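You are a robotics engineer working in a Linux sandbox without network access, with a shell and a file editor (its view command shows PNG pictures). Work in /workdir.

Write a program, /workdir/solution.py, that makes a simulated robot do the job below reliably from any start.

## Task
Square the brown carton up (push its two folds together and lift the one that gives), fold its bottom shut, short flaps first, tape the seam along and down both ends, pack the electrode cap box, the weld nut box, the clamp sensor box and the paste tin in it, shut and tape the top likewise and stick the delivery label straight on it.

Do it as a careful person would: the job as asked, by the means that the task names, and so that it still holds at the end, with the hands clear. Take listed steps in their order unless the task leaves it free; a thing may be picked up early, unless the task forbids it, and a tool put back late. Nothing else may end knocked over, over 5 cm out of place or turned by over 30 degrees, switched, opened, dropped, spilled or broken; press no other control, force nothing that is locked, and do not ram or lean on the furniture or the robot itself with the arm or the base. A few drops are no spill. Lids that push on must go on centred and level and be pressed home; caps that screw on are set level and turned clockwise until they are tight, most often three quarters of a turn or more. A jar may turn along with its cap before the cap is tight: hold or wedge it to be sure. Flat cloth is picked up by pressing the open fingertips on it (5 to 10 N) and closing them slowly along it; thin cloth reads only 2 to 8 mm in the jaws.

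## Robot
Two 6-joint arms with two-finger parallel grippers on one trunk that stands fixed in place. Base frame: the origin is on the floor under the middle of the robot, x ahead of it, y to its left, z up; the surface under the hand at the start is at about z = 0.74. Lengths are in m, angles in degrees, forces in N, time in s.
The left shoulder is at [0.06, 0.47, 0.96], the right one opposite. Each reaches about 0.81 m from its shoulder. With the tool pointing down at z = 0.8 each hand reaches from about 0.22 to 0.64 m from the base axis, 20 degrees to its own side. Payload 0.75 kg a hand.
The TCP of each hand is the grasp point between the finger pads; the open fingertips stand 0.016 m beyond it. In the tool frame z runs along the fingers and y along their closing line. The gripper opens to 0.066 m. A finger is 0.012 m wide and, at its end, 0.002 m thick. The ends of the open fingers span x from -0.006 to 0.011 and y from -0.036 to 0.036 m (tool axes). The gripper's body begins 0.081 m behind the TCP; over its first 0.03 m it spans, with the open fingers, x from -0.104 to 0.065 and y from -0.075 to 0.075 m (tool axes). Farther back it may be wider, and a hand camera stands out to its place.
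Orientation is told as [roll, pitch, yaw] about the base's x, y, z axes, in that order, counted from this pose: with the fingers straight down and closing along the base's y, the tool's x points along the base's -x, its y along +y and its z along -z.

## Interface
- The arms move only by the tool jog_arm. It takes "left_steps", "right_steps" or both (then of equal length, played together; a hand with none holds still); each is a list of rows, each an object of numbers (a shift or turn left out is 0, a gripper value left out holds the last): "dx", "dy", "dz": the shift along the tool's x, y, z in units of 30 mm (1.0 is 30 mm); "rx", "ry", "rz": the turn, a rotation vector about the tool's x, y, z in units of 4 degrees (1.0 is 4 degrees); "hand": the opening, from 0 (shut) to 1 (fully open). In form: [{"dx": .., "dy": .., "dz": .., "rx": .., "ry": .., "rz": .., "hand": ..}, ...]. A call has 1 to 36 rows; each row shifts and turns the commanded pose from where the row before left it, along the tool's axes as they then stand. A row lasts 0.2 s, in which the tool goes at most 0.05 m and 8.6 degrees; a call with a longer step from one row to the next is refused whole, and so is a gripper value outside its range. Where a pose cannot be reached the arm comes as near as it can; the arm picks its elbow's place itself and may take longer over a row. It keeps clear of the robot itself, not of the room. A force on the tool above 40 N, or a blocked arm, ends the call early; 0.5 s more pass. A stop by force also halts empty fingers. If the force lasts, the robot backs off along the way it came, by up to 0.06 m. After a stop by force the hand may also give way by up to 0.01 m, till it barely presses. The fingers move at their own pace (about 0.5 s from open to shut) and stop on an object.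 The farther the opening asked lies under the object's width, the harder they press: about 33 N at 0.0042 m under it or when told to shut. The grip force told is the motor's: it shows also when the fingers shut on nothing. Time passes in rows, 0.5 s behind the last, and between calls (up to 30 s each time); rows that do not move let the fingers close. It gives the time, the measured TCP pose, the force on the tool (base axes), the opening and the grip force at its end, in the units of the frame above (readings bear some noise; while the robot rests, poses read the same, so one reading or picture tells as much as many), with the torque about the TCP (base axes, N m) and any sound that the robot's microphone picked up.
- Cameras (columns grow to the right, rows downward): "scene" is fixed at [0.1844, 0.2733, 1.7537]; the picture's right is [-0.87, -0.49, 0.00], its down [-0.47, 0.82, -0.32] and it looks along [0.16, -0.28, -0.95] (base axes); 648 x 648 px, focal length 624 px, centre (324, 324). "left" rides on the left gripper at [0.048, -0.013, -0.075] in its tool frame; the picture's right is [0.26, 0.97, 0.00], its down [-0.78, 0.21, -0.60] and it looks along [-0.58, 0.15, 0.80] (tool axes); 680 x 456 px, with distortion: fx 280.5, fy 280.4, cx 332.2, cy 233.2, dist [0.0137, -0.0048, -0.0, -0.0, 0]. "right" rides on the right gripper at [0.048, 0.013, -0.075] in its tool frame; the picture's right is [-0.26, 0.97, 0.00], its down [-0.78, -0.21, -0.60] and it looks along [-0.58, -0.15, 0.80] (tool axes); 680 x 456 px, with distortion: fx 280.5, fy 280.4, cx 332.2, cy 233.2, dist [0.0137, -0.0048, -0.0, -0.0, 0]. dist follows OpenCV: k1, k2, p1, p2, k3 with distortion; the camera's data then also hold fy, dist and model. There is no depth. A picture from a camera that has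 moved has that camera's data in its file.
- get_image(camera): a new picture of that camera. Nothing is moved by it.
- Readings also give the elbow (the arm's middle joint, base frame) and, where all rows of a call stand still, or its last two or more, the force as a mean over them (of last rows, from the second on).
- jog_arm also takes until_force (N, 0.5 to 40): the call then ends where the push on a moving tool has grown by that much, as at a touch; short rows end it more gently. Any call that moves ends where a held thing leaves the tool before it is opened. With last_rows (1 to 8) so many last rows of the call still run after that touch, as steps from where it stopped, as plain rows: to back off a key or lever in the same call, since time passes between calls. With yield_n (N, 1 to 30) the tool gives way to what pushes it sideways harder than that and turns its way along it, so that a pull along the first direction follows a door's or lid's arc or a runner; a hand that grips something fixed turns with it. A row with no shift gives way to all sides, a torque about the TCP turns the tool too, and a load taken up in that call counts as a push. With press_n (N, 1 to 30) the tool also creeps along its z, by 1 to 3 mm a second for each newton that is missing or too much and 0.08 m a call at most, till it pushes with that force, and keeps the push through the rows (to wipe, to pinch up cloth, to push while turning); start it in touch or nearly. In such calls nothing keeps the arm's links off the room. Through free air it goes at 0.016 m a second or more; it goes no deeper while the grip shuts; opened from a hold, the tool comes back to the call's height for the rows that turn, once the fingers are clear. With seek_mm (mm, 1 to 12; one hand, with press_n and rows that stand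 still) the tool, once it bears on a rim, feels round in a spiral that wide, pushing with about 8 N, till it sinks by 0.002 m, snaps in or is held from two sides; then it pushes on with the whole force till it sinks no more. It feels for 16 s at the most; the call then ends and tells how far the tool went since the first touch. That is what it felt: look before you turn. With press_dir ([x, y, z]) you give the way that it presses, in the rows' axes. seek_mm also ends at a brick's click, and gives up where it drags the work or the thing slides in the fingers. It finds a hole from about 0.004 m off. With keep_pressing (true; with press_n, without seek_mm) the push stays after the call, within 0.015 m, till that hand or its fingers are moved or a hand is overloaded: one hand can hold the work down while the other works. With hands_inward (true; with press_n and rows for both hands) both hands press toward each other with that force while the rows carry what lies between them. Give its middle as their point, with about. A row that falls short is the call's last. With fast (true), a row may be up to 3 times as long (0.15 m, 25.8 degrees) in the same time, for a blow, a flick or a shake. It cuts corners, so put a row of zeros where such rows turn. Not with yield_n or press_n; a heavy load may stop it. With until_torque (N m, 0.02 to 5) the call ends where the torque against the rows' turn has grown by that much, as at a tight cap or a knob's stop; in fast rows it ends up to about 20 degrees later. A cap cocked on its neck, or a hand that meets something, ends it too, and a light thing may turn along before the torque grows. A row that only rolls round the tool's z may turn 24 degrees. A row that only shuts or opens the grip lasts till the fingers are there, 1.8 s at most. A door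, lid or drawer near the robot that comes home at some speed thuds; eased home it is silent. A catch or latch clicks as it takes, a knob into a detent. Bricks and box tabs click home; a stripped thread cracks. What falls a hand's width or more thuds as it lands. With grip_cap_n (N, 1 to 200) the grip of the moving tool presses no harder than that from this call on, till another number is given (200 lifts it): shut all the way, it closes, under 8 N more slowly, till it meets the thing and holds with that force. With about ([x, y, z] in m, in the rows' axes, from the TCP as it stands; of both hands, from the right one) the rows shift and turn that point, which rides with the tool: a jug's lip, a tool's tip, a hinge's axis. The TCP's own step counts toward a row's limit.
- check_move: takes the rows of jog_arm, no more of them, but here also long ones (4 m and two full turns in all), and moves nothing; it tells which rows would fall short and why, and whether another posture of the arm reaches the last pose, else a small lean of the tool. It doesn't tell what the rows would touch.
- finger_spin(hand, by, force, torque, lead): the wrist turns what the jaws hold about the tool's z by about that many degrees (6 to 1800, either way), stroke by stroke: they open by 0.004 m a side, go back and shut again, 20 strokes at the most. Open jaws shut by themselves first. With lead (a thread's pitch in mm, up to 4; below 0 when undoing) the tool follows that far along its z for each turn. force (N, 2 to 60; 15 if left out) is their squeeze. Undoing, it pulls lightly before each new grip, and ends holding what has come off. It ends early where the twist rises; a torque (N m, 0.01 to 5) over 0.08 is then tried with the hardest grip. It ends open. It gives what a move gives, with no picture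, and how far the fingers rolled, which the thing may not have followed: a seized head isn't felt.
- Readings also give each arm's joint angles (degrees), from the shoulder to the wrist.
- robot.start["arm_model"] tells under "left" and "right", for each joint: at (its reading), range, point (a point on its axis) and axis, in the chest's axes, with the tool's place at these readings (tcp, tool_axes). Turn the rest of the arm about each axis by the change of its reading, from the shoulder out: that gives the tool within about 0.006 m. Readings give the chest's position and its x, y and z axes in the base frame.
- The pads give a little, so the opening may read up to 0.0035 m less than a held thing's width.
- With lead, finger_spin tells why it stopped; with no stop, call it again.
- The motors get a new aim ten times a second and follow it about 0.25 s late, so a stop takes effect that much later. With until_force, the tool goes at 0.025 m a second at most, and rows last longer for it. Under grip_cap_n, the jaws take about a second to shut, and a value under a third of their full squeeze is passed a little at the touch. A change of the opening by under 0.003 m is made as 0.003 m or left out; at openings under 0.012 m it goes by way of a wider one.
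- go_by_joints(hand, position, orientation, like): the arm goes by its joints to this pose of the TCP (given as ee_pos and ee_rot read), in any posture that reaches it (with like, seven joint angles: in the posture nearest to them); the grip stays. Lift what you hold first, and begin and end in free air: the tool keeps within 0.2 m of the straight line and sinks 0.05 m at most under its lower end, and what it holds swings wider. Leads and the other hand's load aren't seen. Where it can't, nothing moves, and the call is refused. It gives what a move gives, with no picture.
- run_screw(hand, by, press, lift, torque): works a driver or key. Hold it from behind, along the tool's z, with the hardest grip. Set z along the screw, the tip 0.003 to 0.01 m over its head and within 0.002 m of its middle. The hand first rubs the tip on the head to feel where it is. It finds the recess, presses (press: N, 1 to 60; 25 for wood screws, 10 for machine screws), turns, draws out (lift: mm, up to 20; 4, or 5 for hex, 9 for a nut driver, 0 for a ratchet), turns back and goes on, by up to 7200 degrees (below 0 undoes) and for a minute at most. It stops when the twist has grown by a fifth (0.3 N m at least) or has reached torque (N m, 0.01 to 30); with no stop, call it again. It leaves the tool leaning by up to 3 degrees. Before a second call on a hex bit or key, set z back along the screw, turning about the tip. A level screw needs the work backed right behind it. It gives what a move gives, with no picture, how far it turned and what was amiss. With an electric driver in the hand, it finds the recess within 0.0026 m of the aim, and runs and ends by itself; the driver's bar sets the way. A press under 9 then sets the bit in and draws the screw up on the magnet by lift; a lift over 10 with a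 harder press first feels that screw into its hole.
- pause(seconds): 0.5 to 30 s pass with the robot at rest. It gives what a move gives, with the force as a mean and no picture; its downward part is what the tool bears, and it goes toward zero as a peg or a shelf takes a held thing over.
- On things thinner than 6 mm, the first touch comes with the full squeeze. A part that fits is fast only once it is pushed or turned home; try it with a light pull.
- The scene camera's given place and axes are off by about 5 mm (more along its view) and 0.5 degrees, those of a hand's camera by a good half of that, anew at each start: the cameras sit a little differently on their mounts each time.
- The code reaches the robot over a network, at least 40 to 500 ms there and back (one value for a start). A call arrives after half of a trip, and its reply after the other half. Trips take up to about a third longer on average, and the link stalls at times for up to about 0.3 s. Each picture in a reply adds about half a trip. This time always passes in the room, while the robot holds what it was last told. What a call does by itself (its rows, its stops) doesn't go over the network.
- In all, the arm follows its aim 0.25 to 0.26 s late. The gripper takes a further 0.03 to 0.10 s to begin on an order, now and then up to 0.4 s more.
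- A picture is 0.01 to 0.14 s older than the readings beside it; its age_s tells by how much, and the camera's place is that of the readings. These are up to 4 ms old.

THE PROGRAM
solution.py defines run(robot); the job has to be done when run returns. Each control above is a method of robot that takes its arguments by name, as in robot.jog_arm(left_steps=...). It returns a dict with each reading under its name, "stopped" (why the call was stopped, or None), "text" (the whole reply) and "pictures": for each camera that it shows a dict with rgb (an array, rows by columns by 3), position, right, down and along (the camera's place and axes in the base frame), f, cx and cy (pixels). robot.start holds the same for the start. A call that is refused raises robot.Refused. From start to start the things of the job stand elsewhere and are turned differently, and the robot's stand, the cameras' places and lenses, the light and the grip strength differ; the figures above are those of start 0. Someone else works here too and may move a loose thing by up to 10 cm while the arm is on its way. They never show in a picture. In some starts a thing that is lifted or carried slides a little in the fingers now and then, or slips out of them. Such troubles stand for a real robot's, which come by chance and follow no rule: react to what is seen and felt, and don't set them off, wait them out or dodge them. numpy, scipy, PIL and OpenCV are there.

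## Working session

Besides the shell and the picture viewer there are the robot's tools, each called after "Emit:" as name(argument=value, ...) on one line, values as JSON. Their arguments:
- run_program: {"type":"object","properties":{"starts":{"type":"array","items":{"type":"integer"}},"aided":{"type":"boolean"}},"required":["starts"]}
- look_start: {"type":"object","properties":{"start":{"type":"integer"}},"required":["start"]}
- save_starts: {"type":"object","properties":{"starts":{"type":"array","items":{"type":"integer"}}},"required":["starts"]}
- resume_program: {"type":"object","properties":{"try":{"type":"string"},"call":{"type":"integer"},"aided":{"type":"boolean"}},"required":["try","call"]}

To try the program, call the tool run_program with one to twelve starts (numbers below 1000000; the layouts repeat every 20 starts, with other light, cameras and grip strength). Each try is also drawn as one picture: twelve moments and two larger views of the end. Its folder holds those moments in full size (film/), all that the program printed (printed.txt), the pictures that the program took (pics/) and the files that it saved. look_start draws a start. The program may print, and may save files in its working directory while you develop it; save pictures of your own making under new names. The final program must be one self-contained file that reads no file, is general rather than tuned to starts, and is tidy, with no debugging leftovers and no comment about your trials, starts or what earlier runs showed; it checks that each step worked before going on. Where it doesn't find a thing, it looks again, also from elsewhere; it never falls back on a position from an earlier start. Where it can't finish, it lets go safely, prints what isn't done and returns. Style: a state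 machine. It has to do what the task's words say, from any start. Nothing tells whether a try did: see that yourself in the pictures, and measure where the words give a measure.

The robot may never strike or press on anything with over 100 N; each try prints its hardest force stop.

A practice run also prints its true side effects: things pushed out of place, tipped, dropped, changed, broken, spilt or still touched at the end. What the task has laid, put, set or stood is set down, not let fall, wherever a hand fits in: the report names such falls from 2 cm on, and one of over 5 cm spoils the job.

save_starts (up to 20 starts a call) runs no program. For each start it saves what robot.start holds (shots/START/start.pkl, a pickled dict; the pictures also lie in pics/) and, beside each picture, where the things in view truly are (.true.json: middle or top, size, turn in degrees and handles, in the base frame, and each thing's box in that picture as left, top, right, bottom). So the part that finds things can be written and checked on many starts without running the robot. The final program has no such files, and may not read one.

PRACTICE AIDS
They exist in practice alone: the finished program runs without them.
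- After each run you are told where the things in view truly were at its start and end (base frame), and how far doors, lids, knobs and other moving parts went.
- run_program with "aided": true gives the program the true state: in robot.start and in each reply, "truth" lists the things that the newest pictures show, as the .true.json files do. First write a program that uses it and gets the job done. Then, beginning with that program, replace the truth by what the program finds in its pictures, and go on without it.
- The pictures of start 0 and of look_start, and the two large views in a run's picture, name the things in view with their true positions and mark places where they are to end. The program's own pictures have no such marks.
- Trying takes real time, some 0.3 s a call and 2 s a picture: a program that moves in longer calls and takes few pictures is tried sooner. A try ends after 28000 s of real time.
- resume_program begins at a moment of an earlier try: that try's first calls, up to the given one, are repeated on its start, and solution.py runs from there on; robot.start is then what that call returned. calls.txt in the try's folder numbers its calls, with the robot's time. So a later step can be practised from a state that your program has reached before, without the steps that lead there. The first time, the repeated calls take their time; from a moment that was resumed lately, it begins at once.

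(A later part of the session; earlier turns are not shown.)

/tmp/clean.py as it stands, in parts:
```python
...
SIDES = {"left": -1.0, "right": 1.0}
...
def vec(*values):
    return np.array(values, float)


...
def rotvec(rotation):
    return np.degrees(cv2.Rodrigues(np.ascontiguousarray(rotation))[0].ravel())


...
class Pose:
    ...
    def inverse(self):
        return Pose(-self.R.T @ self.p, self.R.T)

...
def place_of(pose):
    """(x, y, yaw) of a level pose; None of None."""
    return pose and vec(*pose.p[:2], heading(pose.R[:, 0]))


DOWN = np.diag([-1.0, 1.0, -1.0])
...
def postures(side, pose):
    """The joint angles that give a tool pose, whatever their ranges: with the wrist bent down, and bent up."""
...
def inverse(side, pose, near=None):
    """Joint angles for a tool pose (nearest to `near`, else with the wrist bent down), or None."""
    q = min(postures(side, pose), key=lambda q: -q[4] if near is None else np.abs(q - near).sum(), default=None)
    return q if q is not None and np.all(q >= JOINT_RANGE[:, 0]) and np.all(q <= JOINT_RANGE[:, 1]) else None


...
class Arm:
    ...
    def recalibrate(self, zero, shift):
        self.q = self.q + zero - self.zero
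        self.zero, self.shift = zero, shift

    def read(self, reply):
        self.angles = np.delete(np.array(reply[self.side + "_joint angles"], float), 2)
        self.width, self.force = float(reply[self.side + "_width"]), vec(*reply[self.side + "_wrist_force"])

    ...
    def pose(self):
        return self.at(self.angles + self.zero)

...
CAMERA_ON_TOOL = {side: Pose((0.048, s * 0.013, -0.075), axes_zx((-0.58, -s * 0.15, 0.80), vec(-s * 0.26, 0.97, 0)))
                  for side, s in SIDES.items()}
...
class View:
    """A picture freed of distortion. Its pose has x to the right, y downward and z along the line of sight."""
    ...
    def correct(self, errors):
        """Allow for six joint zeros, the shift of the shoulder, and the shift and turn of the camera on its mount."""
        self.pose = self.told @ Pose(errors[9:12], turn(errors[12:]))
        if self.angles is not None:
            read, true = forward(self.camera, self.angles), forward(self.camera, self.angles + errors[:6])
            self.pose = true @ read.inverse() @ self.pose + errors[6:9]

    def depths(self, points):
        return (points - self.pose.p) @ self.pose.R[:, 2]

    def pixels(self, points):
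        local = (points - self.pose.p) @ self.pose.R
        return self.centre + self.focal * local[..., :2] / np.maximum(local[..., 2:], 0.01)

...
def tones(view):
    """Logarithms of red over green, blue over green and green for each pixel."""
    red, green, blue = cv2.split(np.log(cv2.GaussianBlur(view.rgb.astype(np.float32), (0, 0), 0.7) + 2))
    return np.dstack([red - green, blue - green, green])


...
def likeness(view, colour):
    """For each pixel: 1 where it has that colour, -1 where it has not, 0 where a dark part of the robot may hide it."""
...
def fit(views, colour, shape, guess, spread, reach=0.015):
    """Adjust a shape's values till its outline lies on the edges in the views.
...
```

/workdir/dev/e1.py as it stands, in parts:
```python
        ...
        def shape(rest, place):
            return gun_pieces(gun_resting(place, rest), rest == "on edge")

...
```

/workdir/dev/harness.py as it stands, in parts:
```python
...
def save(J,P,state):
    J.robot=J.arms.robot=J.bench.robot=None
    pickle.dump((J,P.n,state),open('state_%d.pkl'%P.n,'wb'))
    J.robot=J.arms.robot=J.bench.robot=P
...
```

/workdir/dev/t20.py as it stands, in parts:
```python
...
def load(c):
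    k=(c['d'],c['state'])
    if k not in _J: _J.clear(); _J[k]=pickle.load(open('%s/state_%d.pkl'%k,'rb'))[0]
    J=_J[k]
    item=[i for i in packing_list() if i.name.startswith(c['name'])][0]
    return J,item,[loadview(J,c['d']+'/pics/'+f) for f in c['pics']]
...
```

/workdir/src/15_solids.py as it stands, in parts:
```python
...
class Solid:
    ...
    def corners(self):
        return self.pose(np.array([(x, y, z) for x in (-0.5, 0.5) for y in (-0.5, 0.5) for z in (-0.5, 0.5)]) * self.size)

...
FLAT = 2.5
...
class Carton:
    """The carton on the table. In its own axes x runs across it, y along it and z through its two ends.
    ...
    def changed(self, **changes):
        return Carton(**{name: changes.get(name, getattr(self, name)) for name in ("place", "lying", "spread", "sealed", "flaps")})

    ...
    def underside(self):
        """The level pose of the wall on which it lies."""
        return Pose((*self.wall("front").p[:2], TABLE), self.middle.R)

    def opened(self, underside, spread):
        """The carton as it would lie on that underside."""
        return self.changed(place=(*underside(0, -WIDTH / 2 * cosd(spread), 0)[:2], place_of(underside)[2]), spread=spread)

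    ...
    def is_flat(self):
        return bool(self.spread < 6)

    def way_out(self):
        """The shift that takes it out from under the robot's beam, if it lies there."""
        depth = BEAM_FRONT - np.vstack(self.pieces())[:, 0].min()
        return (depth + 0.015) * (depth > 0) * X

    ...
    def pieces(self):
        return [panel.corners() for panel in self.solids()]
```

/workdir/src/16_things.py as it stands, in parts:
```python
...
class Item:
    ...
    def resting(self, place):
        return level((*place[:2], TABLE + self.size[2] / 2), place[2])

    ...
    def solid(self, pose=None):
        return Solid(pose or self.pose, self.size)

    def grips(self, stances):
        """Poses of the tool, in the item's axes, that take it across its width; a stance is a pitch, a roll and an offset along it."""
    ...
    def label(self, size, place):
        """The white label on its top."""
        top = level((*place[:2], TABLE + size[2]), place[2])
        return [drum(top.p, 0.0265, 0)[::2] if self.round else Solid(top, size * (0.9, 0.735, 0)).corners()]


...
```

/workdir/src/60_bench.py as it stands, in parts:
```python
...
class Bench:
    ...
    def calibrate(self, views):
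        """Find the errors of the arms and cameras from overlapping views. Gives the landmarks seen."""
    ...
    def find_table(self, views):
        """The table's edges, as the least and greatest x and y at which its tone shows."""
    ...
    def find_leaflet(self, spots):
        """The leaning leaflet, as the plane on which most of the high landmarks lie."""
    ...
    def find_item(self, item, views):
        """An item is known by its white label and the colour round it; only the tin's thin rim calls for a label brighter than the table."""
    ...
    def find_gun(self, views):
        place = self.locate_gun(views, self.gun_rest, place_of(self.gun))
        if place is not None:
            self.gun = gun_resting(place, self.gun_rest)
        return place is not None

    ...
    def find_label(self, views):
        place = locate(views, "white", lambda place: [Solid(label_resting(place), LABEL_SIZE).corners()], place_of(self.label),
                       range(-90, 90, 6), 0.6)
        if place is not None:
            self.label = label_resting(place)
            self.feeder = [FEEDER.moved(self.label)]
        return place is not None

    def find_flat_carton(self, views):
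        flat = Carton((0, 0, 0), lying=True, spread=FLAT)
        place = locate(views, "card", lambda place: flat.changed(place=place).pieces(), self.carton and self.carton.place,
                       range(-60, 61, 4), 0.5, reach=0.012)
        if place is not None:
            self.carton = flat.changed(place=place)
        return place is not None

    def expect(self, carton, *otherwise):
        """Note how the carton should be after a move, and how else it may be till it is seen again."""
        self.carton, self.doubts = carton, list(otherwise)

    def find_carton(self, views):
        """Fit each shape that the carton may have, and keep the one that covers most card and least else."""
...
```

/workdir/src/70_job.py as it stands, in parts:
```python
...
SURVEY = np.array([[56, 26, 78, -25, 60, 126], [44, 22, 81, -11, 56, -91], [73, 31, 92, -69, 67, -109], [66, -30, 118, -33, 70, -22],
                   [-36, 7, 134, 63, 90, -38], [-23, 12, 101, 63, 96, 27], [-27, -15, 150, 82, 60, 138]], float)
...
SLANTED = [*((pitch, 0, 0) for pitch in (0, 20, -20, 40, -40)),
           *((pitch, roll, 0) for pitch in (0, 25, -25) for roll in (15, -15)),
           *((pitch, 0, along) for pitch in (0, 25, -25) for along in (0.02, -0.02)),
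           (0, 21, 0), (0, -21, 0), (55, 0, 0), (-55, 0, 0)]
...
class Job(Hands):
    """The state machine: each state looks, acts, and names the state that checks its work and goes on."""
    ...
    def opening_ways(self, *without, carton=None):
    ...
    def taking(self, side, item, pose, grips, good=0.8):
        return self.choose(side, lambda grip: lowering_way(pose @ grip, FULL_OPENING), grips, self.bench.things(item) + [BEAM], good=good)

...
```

View /workdir/runs/134_start126/film.png

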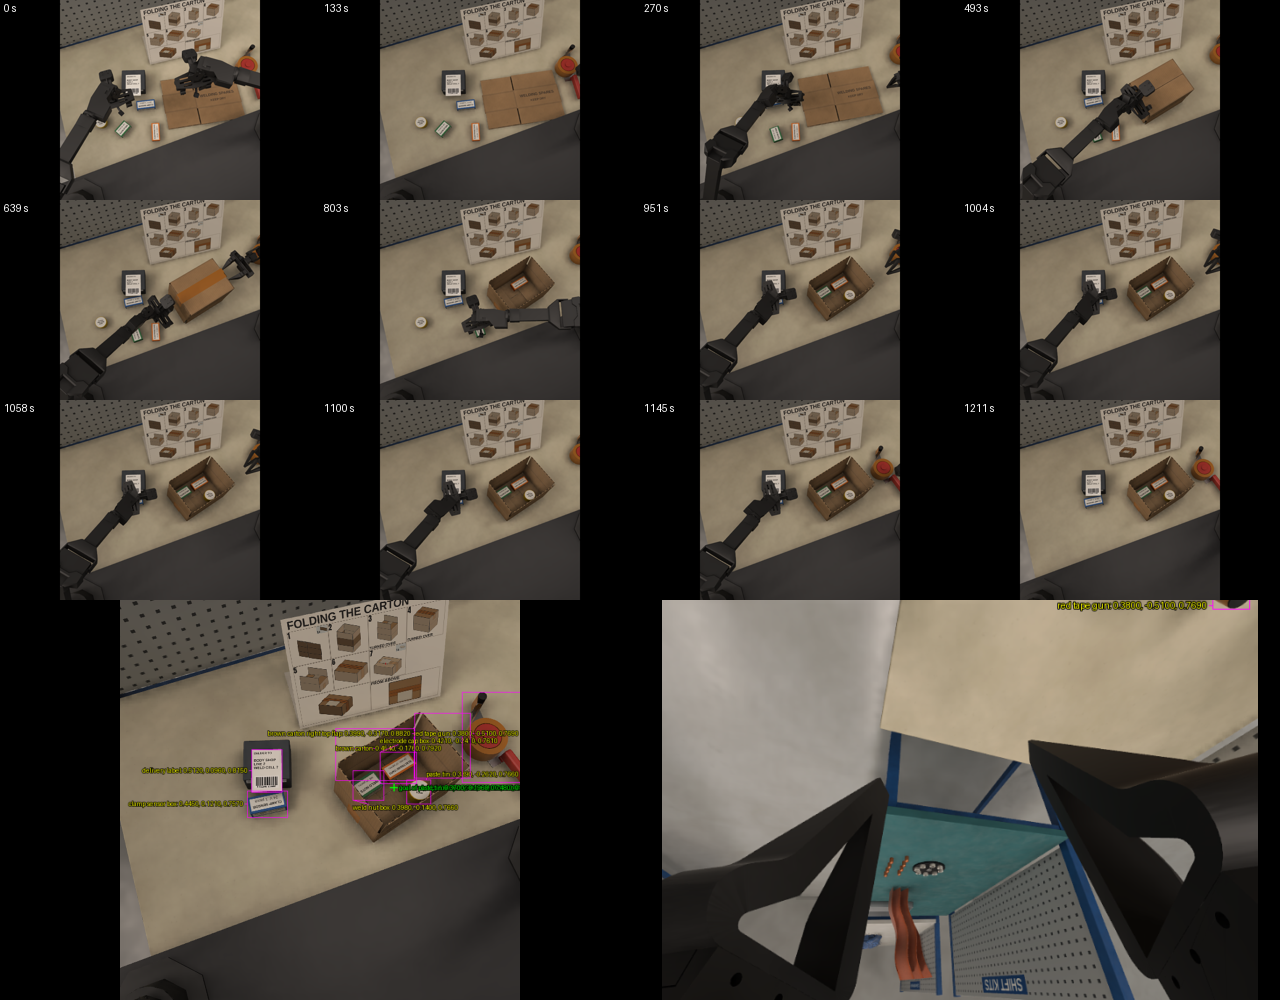

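View /workdir/runs/134_start123/film.png

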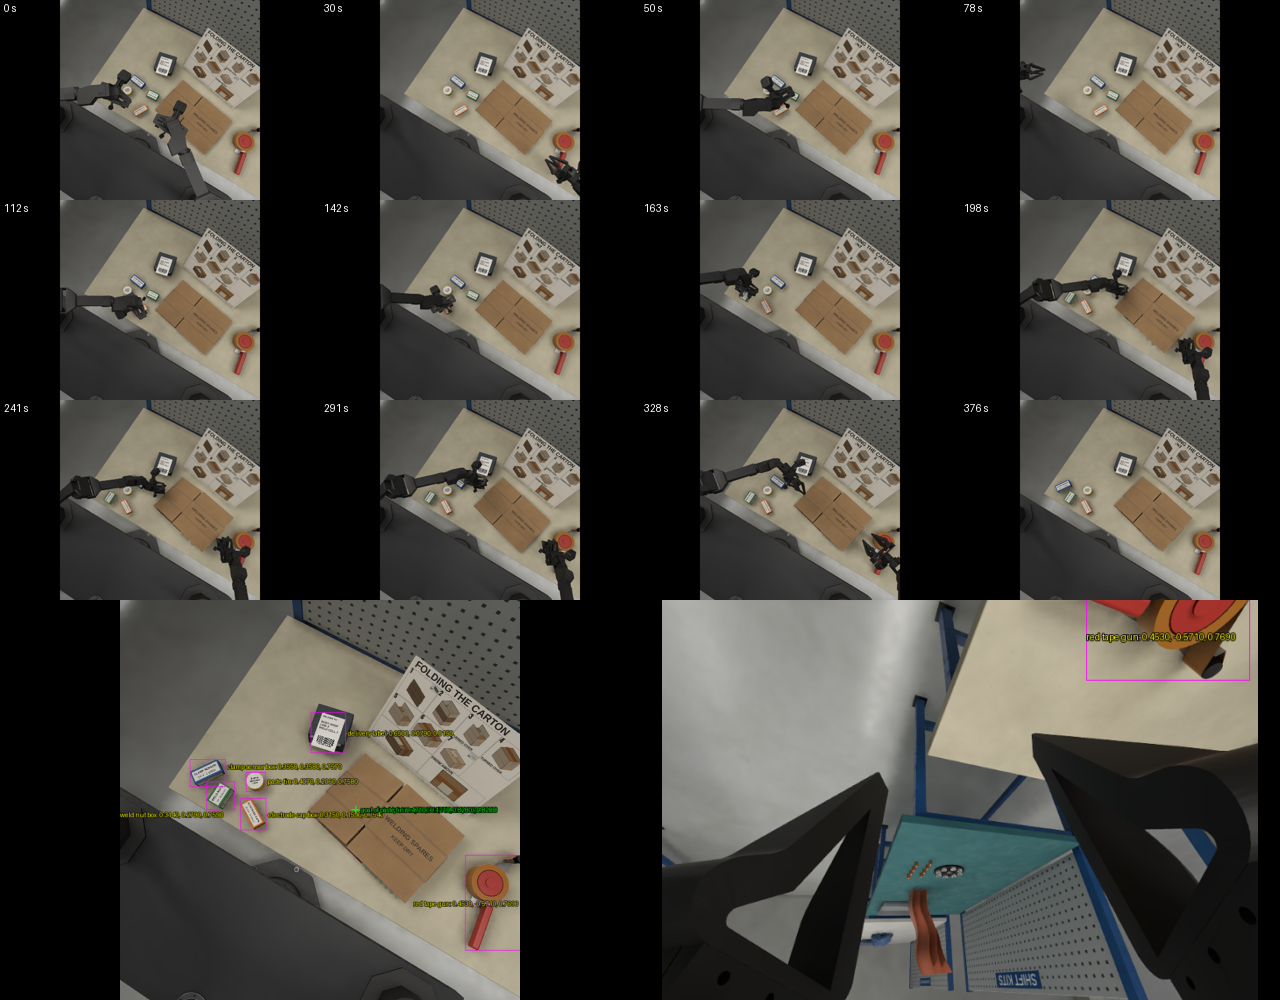

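```bash
cd /workdir; sed -n 37,58p src/20_arms.py; sed -n 134,148p src/20_arms.py; sed -n 223,244p src/20_arms.py; sed -n 318,336p src/20_arms.py; sed -n 136,155p src/60_bench.py; sed -n 1,92p src/50_ways.py; grep -n "FEEDER\|feeder" src/1*.py src/6*.py
```

```text
def postures(side, pose):
    """The joint angles that give a tool pose, whatever their ranges: with the wrist bent down, and bent up."""
    s = SIDES[side]
    w = pose.p - HAND * pose.R[:, 2] - shoulder(side)
    a, b = norm(UPPER_ARM), FOREARM
    cosine = (w @ w - a * a - b * b) / (2 * a * b)
    if abs(cosine) > 1:
        return []
    bend, crank = np.degrees(np.arccos(cosine)), heading(UPPER_ARM[[2, 0]])
    lean = heading((w[2], np.hypot(w[0], w[1]))) - heading((a + b * cosine, b * sind(bend))) - crank
    M = (turn(heading(w) * Z) @ turn((lean + bend + crank) * Y)).T @ pose.R
    pitch = np.degrees(np.arccos(np.clip(M[2, 2], -1, 1)))
    roll, spin = heading(M[:2, 2]), heading((-M[2, 0], M[2, 1]))
    return [vec(s * heading(w), lean, bend + crank, s * wrap(roll + flip), sign * pitch, s * wrap(spin + flip))
            for flip, sign in ((0, 1), (180, -1))]


def inverse(side, pose, near=None):
    """Joint angles for a tool pose (nearest to `near`, else with the wrist bent down), or None."""
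    q = min(postures(side, pose), key=lambda q: -q[4] if near is None else np.abs(q - near).sum(), default=None)
    return q if q is not None and np.all(q >= JOINT_RANGE[:, 0]) and np.all(q <= JOINT_RANGE[:, 1]) else None

class Arm:
    """One arm. Its poses are true ones: the joints' zero errors, sag and friction are allowed for."""

    def __init__(self, side):
        self.side = side
        self.zero, self.shift = np.zeros(6), np.zeros(3)
        self.load = NOTHING

    def recalibrate(self, zero, shift):
        self.q = self.q + zero - self.zero
        self.zero, self.shift = zero, shift

    def read(self, reply):
        self.angles = np.delete(np.array(reply[self.side + "_joint angles"], float), 2)
        self.width, self.force = float(reply[self.side + "_width"]), vec(*reply[self.side + "_wrist_force"])
    def rehearse(self, keys, clear, touched, bend, bar):
        """How well the arm would get through the keys (1 at best, below 0 if not at all), and its joint path.

        It is to keep off the crowd `clear`; only its fingers may touch the crowd `touched`.
        Ways that do no better than `bar` are not followed up.
        """
        best = (-np.inf, None)
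        if not all(postures(self.side, key.pose + -self.shift) for key in keys):
            return best
        keys = filled_in(keys)
        for first in postures(self.side, keys[0].pose + -self.shift):
            path = self.line(first, keys)
            if path:
                straightest = min(map(least_bend, [first] + path, path))
                merit, width = min(1, (straightest - 2) / 12, *map(comfort, path)) - 0.1 * (first[4] * bend < 0), self.width
                for q, key in zip(path, keys):
                    width = width if key.opening is None else key.opening
                    if merit > max(bar, best[0]):
                        merit = min(merit, self.clearance(q, clear, width) / 0.02, self.clearance(q, touched, None) / 0.015)
                best = max(best, (merit, path), key=lambda found: found[0])
        return best

class Arms:
    """Both arms, moved together through jog_arm."""

    def __init__(self, robot):
        self.robot = robot
        self.left, self.right = Arm("left"), Arm("right")
        self.sounds = Counter()
        self.note(robot.start)
        self.left.take_measured()
        self.right.take_measured()

    def __getitem__(self, side):
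        return getattr(self, side)

    def note(self, reply):
        self.left.read(reply)
        self.right.read(reply)
        self.sounds.update(re.findall(r"\w+", " ".join(re.findall(r"heard:(.*)", reply.get("text", "")))))

    def find_label(self, views):
        place = locate(views, "white", lambda place: [Solid(label_resting(place), LABEL_SIZE).corners()], place_of(self.label),
                       range(-90, 90, 6), 0.6)
        if place is not None:
            self.label = label_resting(place)
            self.feeder = [FEEDER.moved(self.label)]
        return place is not None

    def find_flat_carton(self, views):
        flat = Carton((0, 0, 0), lying=True, spread=FLAT)
        place = locate(views, "card", lambda place: flat.changed(place=place).pieces(), self.carton and self.carton.place,
                       range(-60, 61, 4), 0.5, reach=0.012)
        if place is not None:
            self.carton = flat.changed(place=place)
        return place is not None

    def expect(self, carton, *otherwise):
        """Note how the carton should be after a move, and how else it may be till it is seen again."""
        self.carton, self.doubts = carton, list(otherwise)



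# ---------------------------------------------------------------- the hands' ways

SKIMMING, LAST_STRETCH = 0.0015, 0.015


def leaning(side, tilt, spin=0.0):
    """Tool axes that point `tilt` degrees from straight down toward the other arm, closing along x till spun."""
    s = SIDES[side]
    return axes_zx((0, s * sind(tilt), -cosd(tilt)), vec(0, -s * cosd(tilt), -sind(tilt))) @ turn(spin * Z)


def opening_way(side, carton, goal, slant, along, lean=40, rise=0.006):
    """Come down to the table beside a fold of the lying carton; squeeze the folds; lift the right one; swing it up.

    A flat carton gives only to a push right at its creases, so the fingertips bear there, the right one `rise` over
    the table, and it is opened half way. Else the right finger bears with its flank, and the underside is dragged to `goal`.
    """
    tip = vec(0.0025 + 0.0085 * np.sign(slant), 0, 0.016)
    start, underside = carton.spread, carton.underside() @ Pose(0.003 * Y)

    def key(angle, force, gap=0.0, height=None, down=0, pace=0.008):
        part = np.interp(angle, (max(start, 37), max(start + 1, 75)), (0, 1))
        frame = underside if carton.is_flat() else underside.toward(goal, part)
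        upper = vec(along, -LENGTH / 2 - WIDTH * cosd(angle), CARD + WIDTH * sind(angle))
        lower = vec(along, LENGTH / 2, CARD)
        if side == "left":
            point, force = vec(along, LENGTH / 2 + 0.005 + 0.3 * gap, SKIMMING + np.interp(angle, (30, 40), (0, 0.003))), min(force, 14)
            R = from_euler((np.interp(angle, (60, 90), (-lean, -42)), 0, np.interp(angle, (45, 80), (slant, 0))))
        elif carton.is_flat():
            point, R, down = upper - (0, 0.002 + gap, CARD + WIDTH * sind(start) - rise), from_euler((35, 0, -slant)), 0
        else:
            point, R, down = upper - (0, 0.004 + gap, 0.01), from_euler((10 - 0.15 * angle, -slant, 0)), 0
        point[2] = point[2] if height is None else height
        return Key(frame @ tool_at(point, R, tip), 0, frame.R @ (SIDES[side] * force * unit(lower - upper) - down * Z), pace)

    over = 0.07 + WIDTH * sind(start) * (side == "right")
    lowest = SKIMMING if side == "left" or carton.is_flat() else None
    arrive = [key(start, 0, 0.02, over), key(start, 0, 0.017, lowest and 0.012, pace=0.012), key(start, 0, 0.017, lowest, pace=0.003)]
    squeeze = [key(start, 0, 0.017, lowest and 0.009), key(start, 0, 0.012, down=3, pace=0.004), key(start, 0, down=3, pace=0.004),
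               key(start, 10, down=3)] + [key(start, 16, down=3)] * 2 * carton.is_flat()
    forces = {6: 16, 9: 18, 12: 16, 16: 13, 22: 11, 30: 8, 37: 6, 45: 5, 55: 4, 65: 4, 75: 3, 83: 3, 90: 3}
    lift = [key(angle, force, down=3, pace=0.003 if angle < 15 else 0.006) for angle, force in forces.items() if start < angle <= 30]
    swing = [key(angle, force) for angle, force in forces.items() if max(start, 30) < angle <= (45 if carton.is_flat() else 90)]
    leave = [key(30, 4), key(20, 0), key(20, 0, 0.03, 0.01 if side == "left" else None), key(20, 0, 0.03, over + 0.02)]
    return [arrive, squeeze, lift, swing] + [leave] * carton.is_flat()


def sliding_keys(squeeze, shift):
    """Take the flat carton between the fingertips as for a squeeze, slide it along the table and leave it."""
    moved = [Key(key.pose + shift, 0, key.push, 0.005) for key in squeeze[3::-1]]
    return squeeze[:4] + moved + [Key(moved[-1].pose + 0.06 * Z)]


def creasing_way(underside, slant, along, farthest=135):
    """The right hand bears on the lying carton's upper right fold; it rocks that past square, so that it stays square."""
    def key(angle, press, off=0.0):
        radial = vec(0, -cosd(angle), sind(angle))
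        fold = vec(along, -LENGTH / 2 - 0.002 - off, 0.0055 + off) + WIDTH * radial
        return Key(underside @ tool_at(fold, from_euler((-30, -slant, 0)), vec(0.0025, 0.005, 0.0013)), 0,
                   -press * underside.R @ radial, 0.008)

    return [[key(93, 0), key(96, 5)], [key(angle, 5) for angle in np.linspace(105, farthest, 4)],
            [key(angle, 0) for angle in np.linspace(farthest, 88, 5)] + [key(88, 0, 0.03)]]


def carrying_way(side, start, end, contact, roll, spin, bearing):
    """Pinch the carton between its end walls, lift it, roll it about its length and set it down.

    `start` and `end` are the level poses of its middle, `contact` is where the hands bear, counted from
    there. The left hand is a pivot; the right one turns the carton with its two open fingers.
    """
    s = SIDES[side]

    def key(middle, rolled=0.0, force=14.0, gap=0.002, pace=0.012 if roll else 0.005):
        point = turn(rolled * Y) @ contact - s * (LENGTH / 2 + CARD / 2 + gap) * Y
        if side == "left" or not roll:
            R, opening = turn(bearing * Z) @ leaning(side, 50, spin), 0
        else:
            R, opening = turn((spin + rolled) * Y) @ leaning(side, 90 - 12 * cosd(spin + rolled)), 0.055
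        return Key(middle @ tool_at(point, R), opening, s * force * middle.R[:, 1], pace)

    height = 0.95 if roll else start.p[2] + 0.025
    lifted, above = (Pose((*pose.p[:2], height), pose.R) for pose in (start, end))
    turning = lifted.toward(above, 0.5) if not roll else Pose((max(end.p[0], 0.36), *above.p[1:]), start.toward(end, 0.5).R)
    keys = [key(start, force=0, gap=0.025), key(start, force=0, pace=0.006), key(start), key(start), key(lifted)]
    keys += [key(turning, rolled) for rolled in np.linspace(0, roll, 1 + abs(roll) // 30)]
    return [keys + [key(above, roll), key(end + 0.012 * Z, roll), key(end + -0.001 * Z, roll, pace=0.005),
                    key(end, roll, 0), key(end, roll, 0, 0.025, 0.006)]]


src/16_things.py:83:# The label's axes: x along it, from the end that hangs over the feeder's edge.
src/16_things.py:84:LABEL_SIZE, FEEDER_HEIGHT = vec(0.114, 0.076, 0), 0.075
src/16_things.py:86:FEEDER = span((-0.035, 0.087), (-0.061, 0.061), (-FEEDER_HEIGHT, 0))
src/16_things.py:90:    return level((*place[:2], TABLE + FEEDER_HEIGHT), place[2])
src/60_bench.py:14:        self.fixtures, self.feeder, self.doubts, self.edges = [BACK_WALL], [], [], None
src/60_bench.py:45:        solids = self.fixtures + self.feeder
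src/60_bench.py:141:            self.feeder = [FEEDER.moved(self.label)]
```

```bash
cd /workdir; cat > dev/rp.py <<'EOF'
"""offline replay of pictures of a clean run"""
import glob, json, os, pickle, sys
from PIL import Image
exec("".join(open(f).read() for f in sorted(glob.glob('/workdir/src/*.py'))))
np.set_printoptions(precision=4, suppress=True, linewidth=160)
class Fake:
    def __init__(s):
        s.start = pickle.load(open(sorted(glob.glob('/workdir/shots/*/start.pkl'))[0], 'rb'))
class Replay:
    def __init__(s, run):
        s.dir = f'/workdir/runs/{run}/pics'
        s.names = sorted(os.path.basename(f)[:-4] for f in glob.glob(s.dir + '/*.png'))
        s.job = Job(Fake()); s.bench = b = s.job.bench; s.arms = s.job.arms
        names = s.names[3:18]
        views = [s.view(n, SURVEY[i % 7]) for i, n in enumerate(names)][::-1]
        cache = f'/workdir/v/cal_{run}.pkl'
        if os.path.exists(cache):
            d = pickle.load(open(cache, 'rb'))
            for k in d: setattr(b, k, d[k])
            for side in SIDES: s.arms[side].recalibrate(b.errors[side][:6], b.errors[side][6:9])
            return
        spots = b.calibrate(views)
        b.find_table(views), b.find_leaflet(spots), b.find_flat_carton(views), b.find_gun(views), b.find_label(views)
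        [b.find_item(i, views) for i in b.items]
        pickle.dump({k: v for k, v in vars(b).items() if k not in ('robot', 'arms')}, open(cache, 'wb'))
    def view(s, name, near=None):
        if isinstance(name, int): name = next(n for n in s.names if int(n[:3]) == name)
        d = json.load(open(f'{s.dir}/{name}.json')); d['rgb'] = np.array(Image.open(f'{s.dir}/{name}.png').convert('RGB'))
        cam = name[4:]; q = None
        v = View(cam, d)
        if cam in SIDES:
            tool = v.told @ CAMERA_ON_TOOL[cam].inverse()
            q = inverse(cam, tool, near)
            if q is None: q = postures(cam, tool)[0]
            v.angles = q; s.arms[cam].angles = q
        if s.bench.errors:
            v.correct(s.bench.errors[cam]); v.table = s.bench.tones[cam]
        return v
    def views(s, *ns): return [s.view(n) for n in ns]
def draw(views, pieces, out='/workdir/v/a.png', colour=None):
    ims = []
    for v in views:
        im = v.rgb.copy()
        if colour: im = (0.5 * im + 0.5 * (127 + 127 * np.clip(likeness(v, colour), -1, 1))[..., None]).astype(np.uint8)
        for p in pieces:
            if v.depths(p).min() > 0.01:
                cv2.polylines(im, [cv2.convexHull(np.round(v.pixels(p)).astype(np.int32))], True, (0, 255, 0), 1)
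        ims.append(np.pad(im, ((0, 648 - im.shape[0]), (0, 0), (0, 0))))
    Image.fromarray(np.hstack(ims)).save(out)
EOF
cat > dev/r121.py <<'EOF'
exec(open('/workdir/dev/rp.py').read())
r = Replay('134_start121'); b = r.bench
print(b.errors)
for ns in ((171,172),(199,200,201),(287,288,289)):
    b.expect(Carton(vec(0.38,-0.195,7), flaps=[90]*4))
    vs = r.views(*ns)
    g = b.carton
    vals, sh = fit(vs, 'card', lambda v: g.changed(place=v[:3], spread=v[3], flaps=v[4:]).pieces(), [*g.place, g.spread, *g.flaps], [0.01,0.01,4,6,6,6,6,6], 0.02)
    print(ns, vals, sh)
    print(b.find_carton(vs), b.carton.place, b.carton.spread, b.carton.flaps)
    if ns[0]==199: draw(vs[:2], g.changed(place=vals[:3], spread=vals[3], flaps=vals[4:]).pieces(), colour='card')
EOF
(time python dev/r121.py) 2>&1 | tail -20 &
cat > dev/r0.py <<'EOF'
exec(open('/workdir/dev/rp.py').read())
for n in ('134_start126','134_start123'):
    r = Replay(n); b = r.bench
    print(n, b.carton.place, [(i.name, place_of(i.pose)) for i in b.items], place_of(b.label)); print(' '.join(r.names[18:110]))
EOF
python dev/r0.py; wait
```

```text
{'left': array([-0.5229,  0.0641,  0.1647,  1.0418,  1.8221, -0.4751,  0.001 ,  0.0022,  0.0012,  0.0018, -0.0028, -0.0013, -0.247 , -0.1543, -0.134 ]), 'right': array([-0.6416,  0.1299, -0.019 ,  3.3491,  0.0741, -1.6397, -0.0007, -0.0026, -0.0004, -0.0004, -0.0003, -0.0047,  0.0215, -0.3021, -0.2348]), 'scene': array([ 0.    ,  0.    ,  0.    ,  0.    ,  0.    ,  0.    ,  0.    ,  0.    ,  0.    ,  0.0014,  0.0042,  0.0035, -0.2799,  0.0441, -0.4081])}
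(171, 172) [ 0.3709 -0.1931 15.1646 88.2936 90.     89.7353 88.6449 90.    ] [0.8514 0.383 ]
True [ 0.3709 -0.1931 15.1646] 88.2935975169853 [90.     89.7353 88.6449 90.    ]
(199, 200, 201) [ 0.3721 -0.1939 15.0329 88.8546 90.     90.     87.2028 90.    ] [0.8122 0.3249 0.    ]
False [ 0.38  -0.195  7.   ] 90.0 [90. 90. 90. 90.]
(287, 288, 289) [ 0.3681 -0.2034 13.2909 87.7588 90.     89.0618 86.5667 90.    ] [0.799  0.3086 0.    ]
False [ 0.38  -0.195  7.   ] 90.0 [90. 90. 90. 90.]

real	0m18.920s
user	0m18.166s
sys	0m0.547s
134_start126 [  0.3435  -0.2242 -11.1793] [('electrode cap box', array([  0.2594,   0.0664, 163.3325])), ('weld nut box', array([  0.3277,   0.2149, 121.2508])), ('clamp sensor box', array([ 0.4086,  0.068 , 77.0379])), ('paste tin', array([0.3958, 0.3076, 0.    ]))] [  0.514    0.0968 -17.6769]
049_scene 050_right 052_scene 053_right 065_scene 066_left 077_scene 078_left 083_scene 084_left 091_scene 092_left 111_scene 112_left 113_right 124_scene 125_left 126_right 142_scene 143_left 144_right 147_scene 148_left 149_right 166_scene 167_left 168_right 173_scene 174_left 175_right 183_scene 184_left 185_right 188_scene 189_left 190_right 195_scene 196_right 198_scene 199_right 205_scene 206_left 211_scene 212_right 214_scene 215_right 217_scene 218_right 226_scene 227_right 229_scene 230_left 231_right 255_scene 256_left 257_right 260_scene 261_left 262_right 265_scene 266_left 267_right 273_scene 274_left 275_right 277_scene 278_left 295_scene 296_right 311_scene 312_right 315_scene 316_left 317_right 319_scene 320_left 336_scene 337_right 351_scene 352_right 355_scene 356_left 357_right 359_scene 360_left 378_scene 379_right 393_scene 394_right 397_scene 398_left 399_right
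134_start123 [  0.4887  -0.2276 -12.201 ] [('electrode cap box', array([  0.3479,   0.073 , 151.0758])), ('weld nut box', array([ 0.4681,  0.0554, 93.3298])), ('clamp sensor box', array([ 0.4981,  0.1855, 81.8595])), ('paste tin', array([0.4144, 0.2087, 0.    ]))] [ 0.658   0.0826 12.0122]
050_scene 051_left 072_scene 073_left 092_scene 093_left 094_right 114_scene 115_left 116_right 136_scene 137_left 138_right 153_scene 154_left 155_right 169_scene 170_left 171_right 173_scene 174_left
```

```bash
cd /workdir; ls runs/134_start126/pics | grep png | sed -n '110,160p' | tr '\n' ' '; cat > dev/r126.py <<'EOF'
exec(open('/workdir/dev/rp.py').read())
r = Replay('134_start126'); b = r.bench; j = r.job
it = next(i for i in b.items if 'clamp' in i.name)
print(it.size)
allv = []
for ns in ((65,66),(77,78),(83,84),(91,92)):
    vs = r.views(*ns); print(ns, b.find_item(it, vs), place_of(it.pose), it.size)
    print('  tool', r.arms.left.pose.p, 'rel label', b.label.inverse()(it.pose.p))
    allv.append(vs[1])
for side in SIDES:
    w = j.taking(side, it, it.pose, it.grips(SLANTED)); print(side, w.merit, w.choice and (w.choice.p, rotvec(w.choice.R@DOWN.T)))
draw(allv[:3], [it.solid().corners(), b.feeder[0].corners()])
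EOF
python dev/r126.py; cp v/a.png v/b.png
cat > dev/r123.py <<'EOF'
exec(open('/workdir/dev/rp.py').read())
r = Replay('134_start123'); b = r.bench; j = r.job
for ns in ((92,93,94),(114,115,116),(136,137,138),(153,154,155)):
    vs = r.views(*ns); c = b.carton
    print(ns, b.find_flat_carton(vs), b.carton.place, r.arms.left.pose.p, r.arms.right.pose.p)
flat = b.carton
b.expect(flat.opened(flat.underside(), FLAT), flat.opened(flat.underside(), 15))
for ns in ((169,170,171),):
    vs = r.views(*ns); print(b.find_carton(vs), b.carton.place, b.carton.spread, b.carton.is_flat(), b.carton.way_out(), place_of(b.carton.underside()))
for i,p in zip(b.items, ((0.315,0.156,150),(0.344,0.278,90),(0.355,0.358,80),(0.407,0.208,0))): i.pose = i.resting(p)
for w in ((), ('items',), ('items','gun'), ('items','gun','label')):
    print(w, [x.merit for x in j.opening_ways(*w)])
b.feeder=[]
print('nofeeder', [x.merit for x in j.opening_ways('items','gun','label')])
EOF
python dev/r123.py; grep -n "def way_out" -A14 src/15_solids.py;  grep -n "def is_flat" -A4 src/15_solids.py; sed -n 85,160p runs/134_start123/calls.txt | awk '{printf "%s | ", $0}'; grep -n "def lowering_way" -A10 src/50_ways.py
```

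```text
399_right.png 401_scene.png 402_left.png 409_scene.png 410_left.png 411_right.png 415_scene.png 416_left.png 424_scene.png 425_left.png 426_right.png 428_scene.png 429_left.png 436_scene.png 437_left.png 438_right.png 442_scene.png 443_left.png 451_scene.png 452_left.png 453_right.png 455_scene.png 456_left.png 463_scene.png 464_left.png 465_right.png 469_scene.png 470_left.png 475_scene.png 476_right.png 478_scene.png 479_right.png 482_scene.png 483_right.png 492_scene.png 493_right.png 495_scene.png 496_right.png 498_scene.png 499_right.png 508_scene.png 509_right.png 511_scene.png 512_right.png 514_scene.png 515_right.png [0.095 0.045 0.034]
(65, 66) True [ 0.4081  0.0684 77.066 ] [0.095 0.045 0.034]
  tool [0.4009 0.071  0.8484] rel label [-0.0923 -0.0591 -0.058 ]
(77, 78) True [ 0.4442  0.1263 83.016 ] [0.095 0.045 0.034]
  tool [0.4005 0.073  0.8488] rel label [-0.0755  0.007  -0.058 ]
(83, 84) True [ 0.4461  0.1224 82.9092] [0.095 0.045 0.034]
  tool [0.4377 0.126  0.8515] rel label [-0.0725  0.0039 -0.058 ]
(91, 92) True [ 0.4456  0.1219 83.1264] [0.095 0.045 0.034]
  tool [0.3251 0.2168 0.8479] rel label [-0.0728  0.0032 -0.058 ]
left 0.10859953425178406 (array([0.    , 0.0057, 0.0149]), array([   0.    ,  -32.8024, -176.9859]))
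right -1.2197481493976396 (array([0.   , 0.   , 0.007]), array([  0., -55.,   0.]))
(92, 93, 94) True [  0.4874  -0.2286 -12.0897] [0.5135 0.0044 0.8247] [ 0.4117 -0.4553  0.8315]
(114, 115, 116) True [  0.4919  -0.221  -13.3844] [0.5165 0.004  0.8246] [ 0.4094 -0.4546  0.8312]
(136, 137, 138) True [  0.4946  -0.2123 -14.7538] [0.5223 0.0099 0.8246] [ 0.4101 -0.4465  0.8312]
(153, 154, 155) True [  0.495   -0.2125 -14.7898] [0.5304 0.0177 0.8265] [ 0.4249 -0.44    0.83  ]
True [  0.5017  -0.2077 -14.5106] 14.763718543393502 False [-0. -0. -0.] [  0.5223  -0.1281 -14.5106]
() [-0.19996352013243804, np.float64(1.0)]
('items',) [-0.19996352013243804, np.float64(1.0)]
('items', 'gun') [-0.19996352013243804, np.float64(1.0)]
('items', 'gun', 'label') [-0.19996352013243804, np.float64(1.0)]
nofeeder [np.float64(0.591221219488471), np.float64(1.0)]
140:    def way_out(self):
141-        """The shift that takes it out from under the robot's beam, if it lies there."""
142-        depth = BEAM_FRONT - np.vstack(self.pieces())[:, 0].min()
143-        return (depth + 0.015) * (depth > 0) * X
144-
145-    def holds(self, point):
146-        return self.sealed and np.all(np.abs(self.pose.inverse()(point)) < (HALF_WIDTH, HALF_LENGTH, HALF_HEIGHT))
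147-
148-    def short_flaps_in(self):
149-        return min(self.flaps[1], self.flaps[3]) > 68
150-
151-    def solids(self):
152-        panels = []
153-        for name in WALLS:
154-            long = name in ("front", "back")
137:    def is_flat(self):
138-        return bool(self.spread < 6)
139-
140-    def way_out(self):
141-        """The shift that takes it out from under the robot's beam, if it lies there."""
85 209.5 s jog_arm | 86 219.7 s jog_arm | 87 220.9 s go_by_joints | 88 224.9 s jog_arm | 89 226.3 s jog_arm | 90 226.3 s get_image | 91 226.4 s get_image | 92 226.5 s get_image | 93 229.7 s jog_arm | 94 230.4 s jog_arm | 95 231.3 s jog_arm | 96 232.1 s jog_arm | 97 232.8 s jog_arm | 98 233.6 s jog_arm | 99 237.0 s jog_arm | 100 241.4 s jog_arm | 101 246.2 s jog_arm | 102 247.1 s jog_arm | 103 247.9 s jog_arm | 104 250.3 s jog_arm | 105 252.7 s jog_arm | 106 260.1 s jog_arm | 107 261.2 s go_by_joints | 108 268.2 s jog_arm | 109 269.7 s jog_arm | 110 269.7 s get_image | 111 269.8 s get_image | 112 269.9 s get_image | 113 273.7 s jog_arm | 114 274.4 s jog_arm | 115 275.6 s jog_arm | 116 276.4 s jog_arm | 117 277.6 s jog_arm | 118 278.6 s jog_arm | 119 279.6 s jog_arm | 120 281.9 s jog_arm | 121 284.5 s jog_arm | 122 288.0 s jog_arm | 123 288.8 s go_by_joints | 124 290.2 s jog_arm | 125 291.0 s go_by_joints | 126 291.0 s get_image | 127 291.1 s get_image | 128 291.2 s get_image | 129 295.5 s jog_arm | 130 296.2 s jog_arm | 131 297.0 s jog_arm | 132 297.9 s jog_arm | 133 301.0 s jog_arm | 134 305.4 s jog_arm | 135 307.2 s jog_arm | 136 315.8 s pause | 137 321.1 s jog_arm | 138 323.9 s jog_arm | 139 328.3 s jog_arm | 140 328.4 s get_image | 141 328.5 s get_image | 142 328.6 s get_image | 143 336.9 s jog_arm | 144 337.0 s get_image | 145 337.1 s get_image | 146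 340.3 s jog_arm | 147 341.8 s jog_arm | 148 344.0 s jog_arm | 149 349.2 s jog_arm | 150 351.8 s jog_arm | 151 352.5 s jog_arm | 152 353.3 s jog_arm | 153 354.1 s jog_arm | 154 354.8 s jog_arm | 155 355.6 s jog_arm | 156 356.5 s jog_arm | 157 358.9 s jog_arm | 158 370.6 s jog_arm | 159 375.6 s jog_arm | 195:def lowering_way(pose, opening, height=0.08):
196-    """Come straight down to a pose."""
197-    return [[Key(pose + rise * Z, opening, pace=pace)
198-             for rise, pace in ((height, 0.015), (0.04, 0.012), (LAST_STRETCH, 0.005), (0, 0.005))]]
199-
200-
201-def toppling_way(gun, spin):
202-    """Push a gun that stands on its edge over onto its side, by the top of its roll."""
203-    stops = ((0.055, 0.07), (0.055, 0), (-0.02, 0), (-0.02, 0.07))
204-    return [[Key(tool_at(gun(0.127, 0.06, z) + rise * Z, turn(spin * Z) @ DOWN), 0, pace=0.008) for z, rise in stops]]
205-
```

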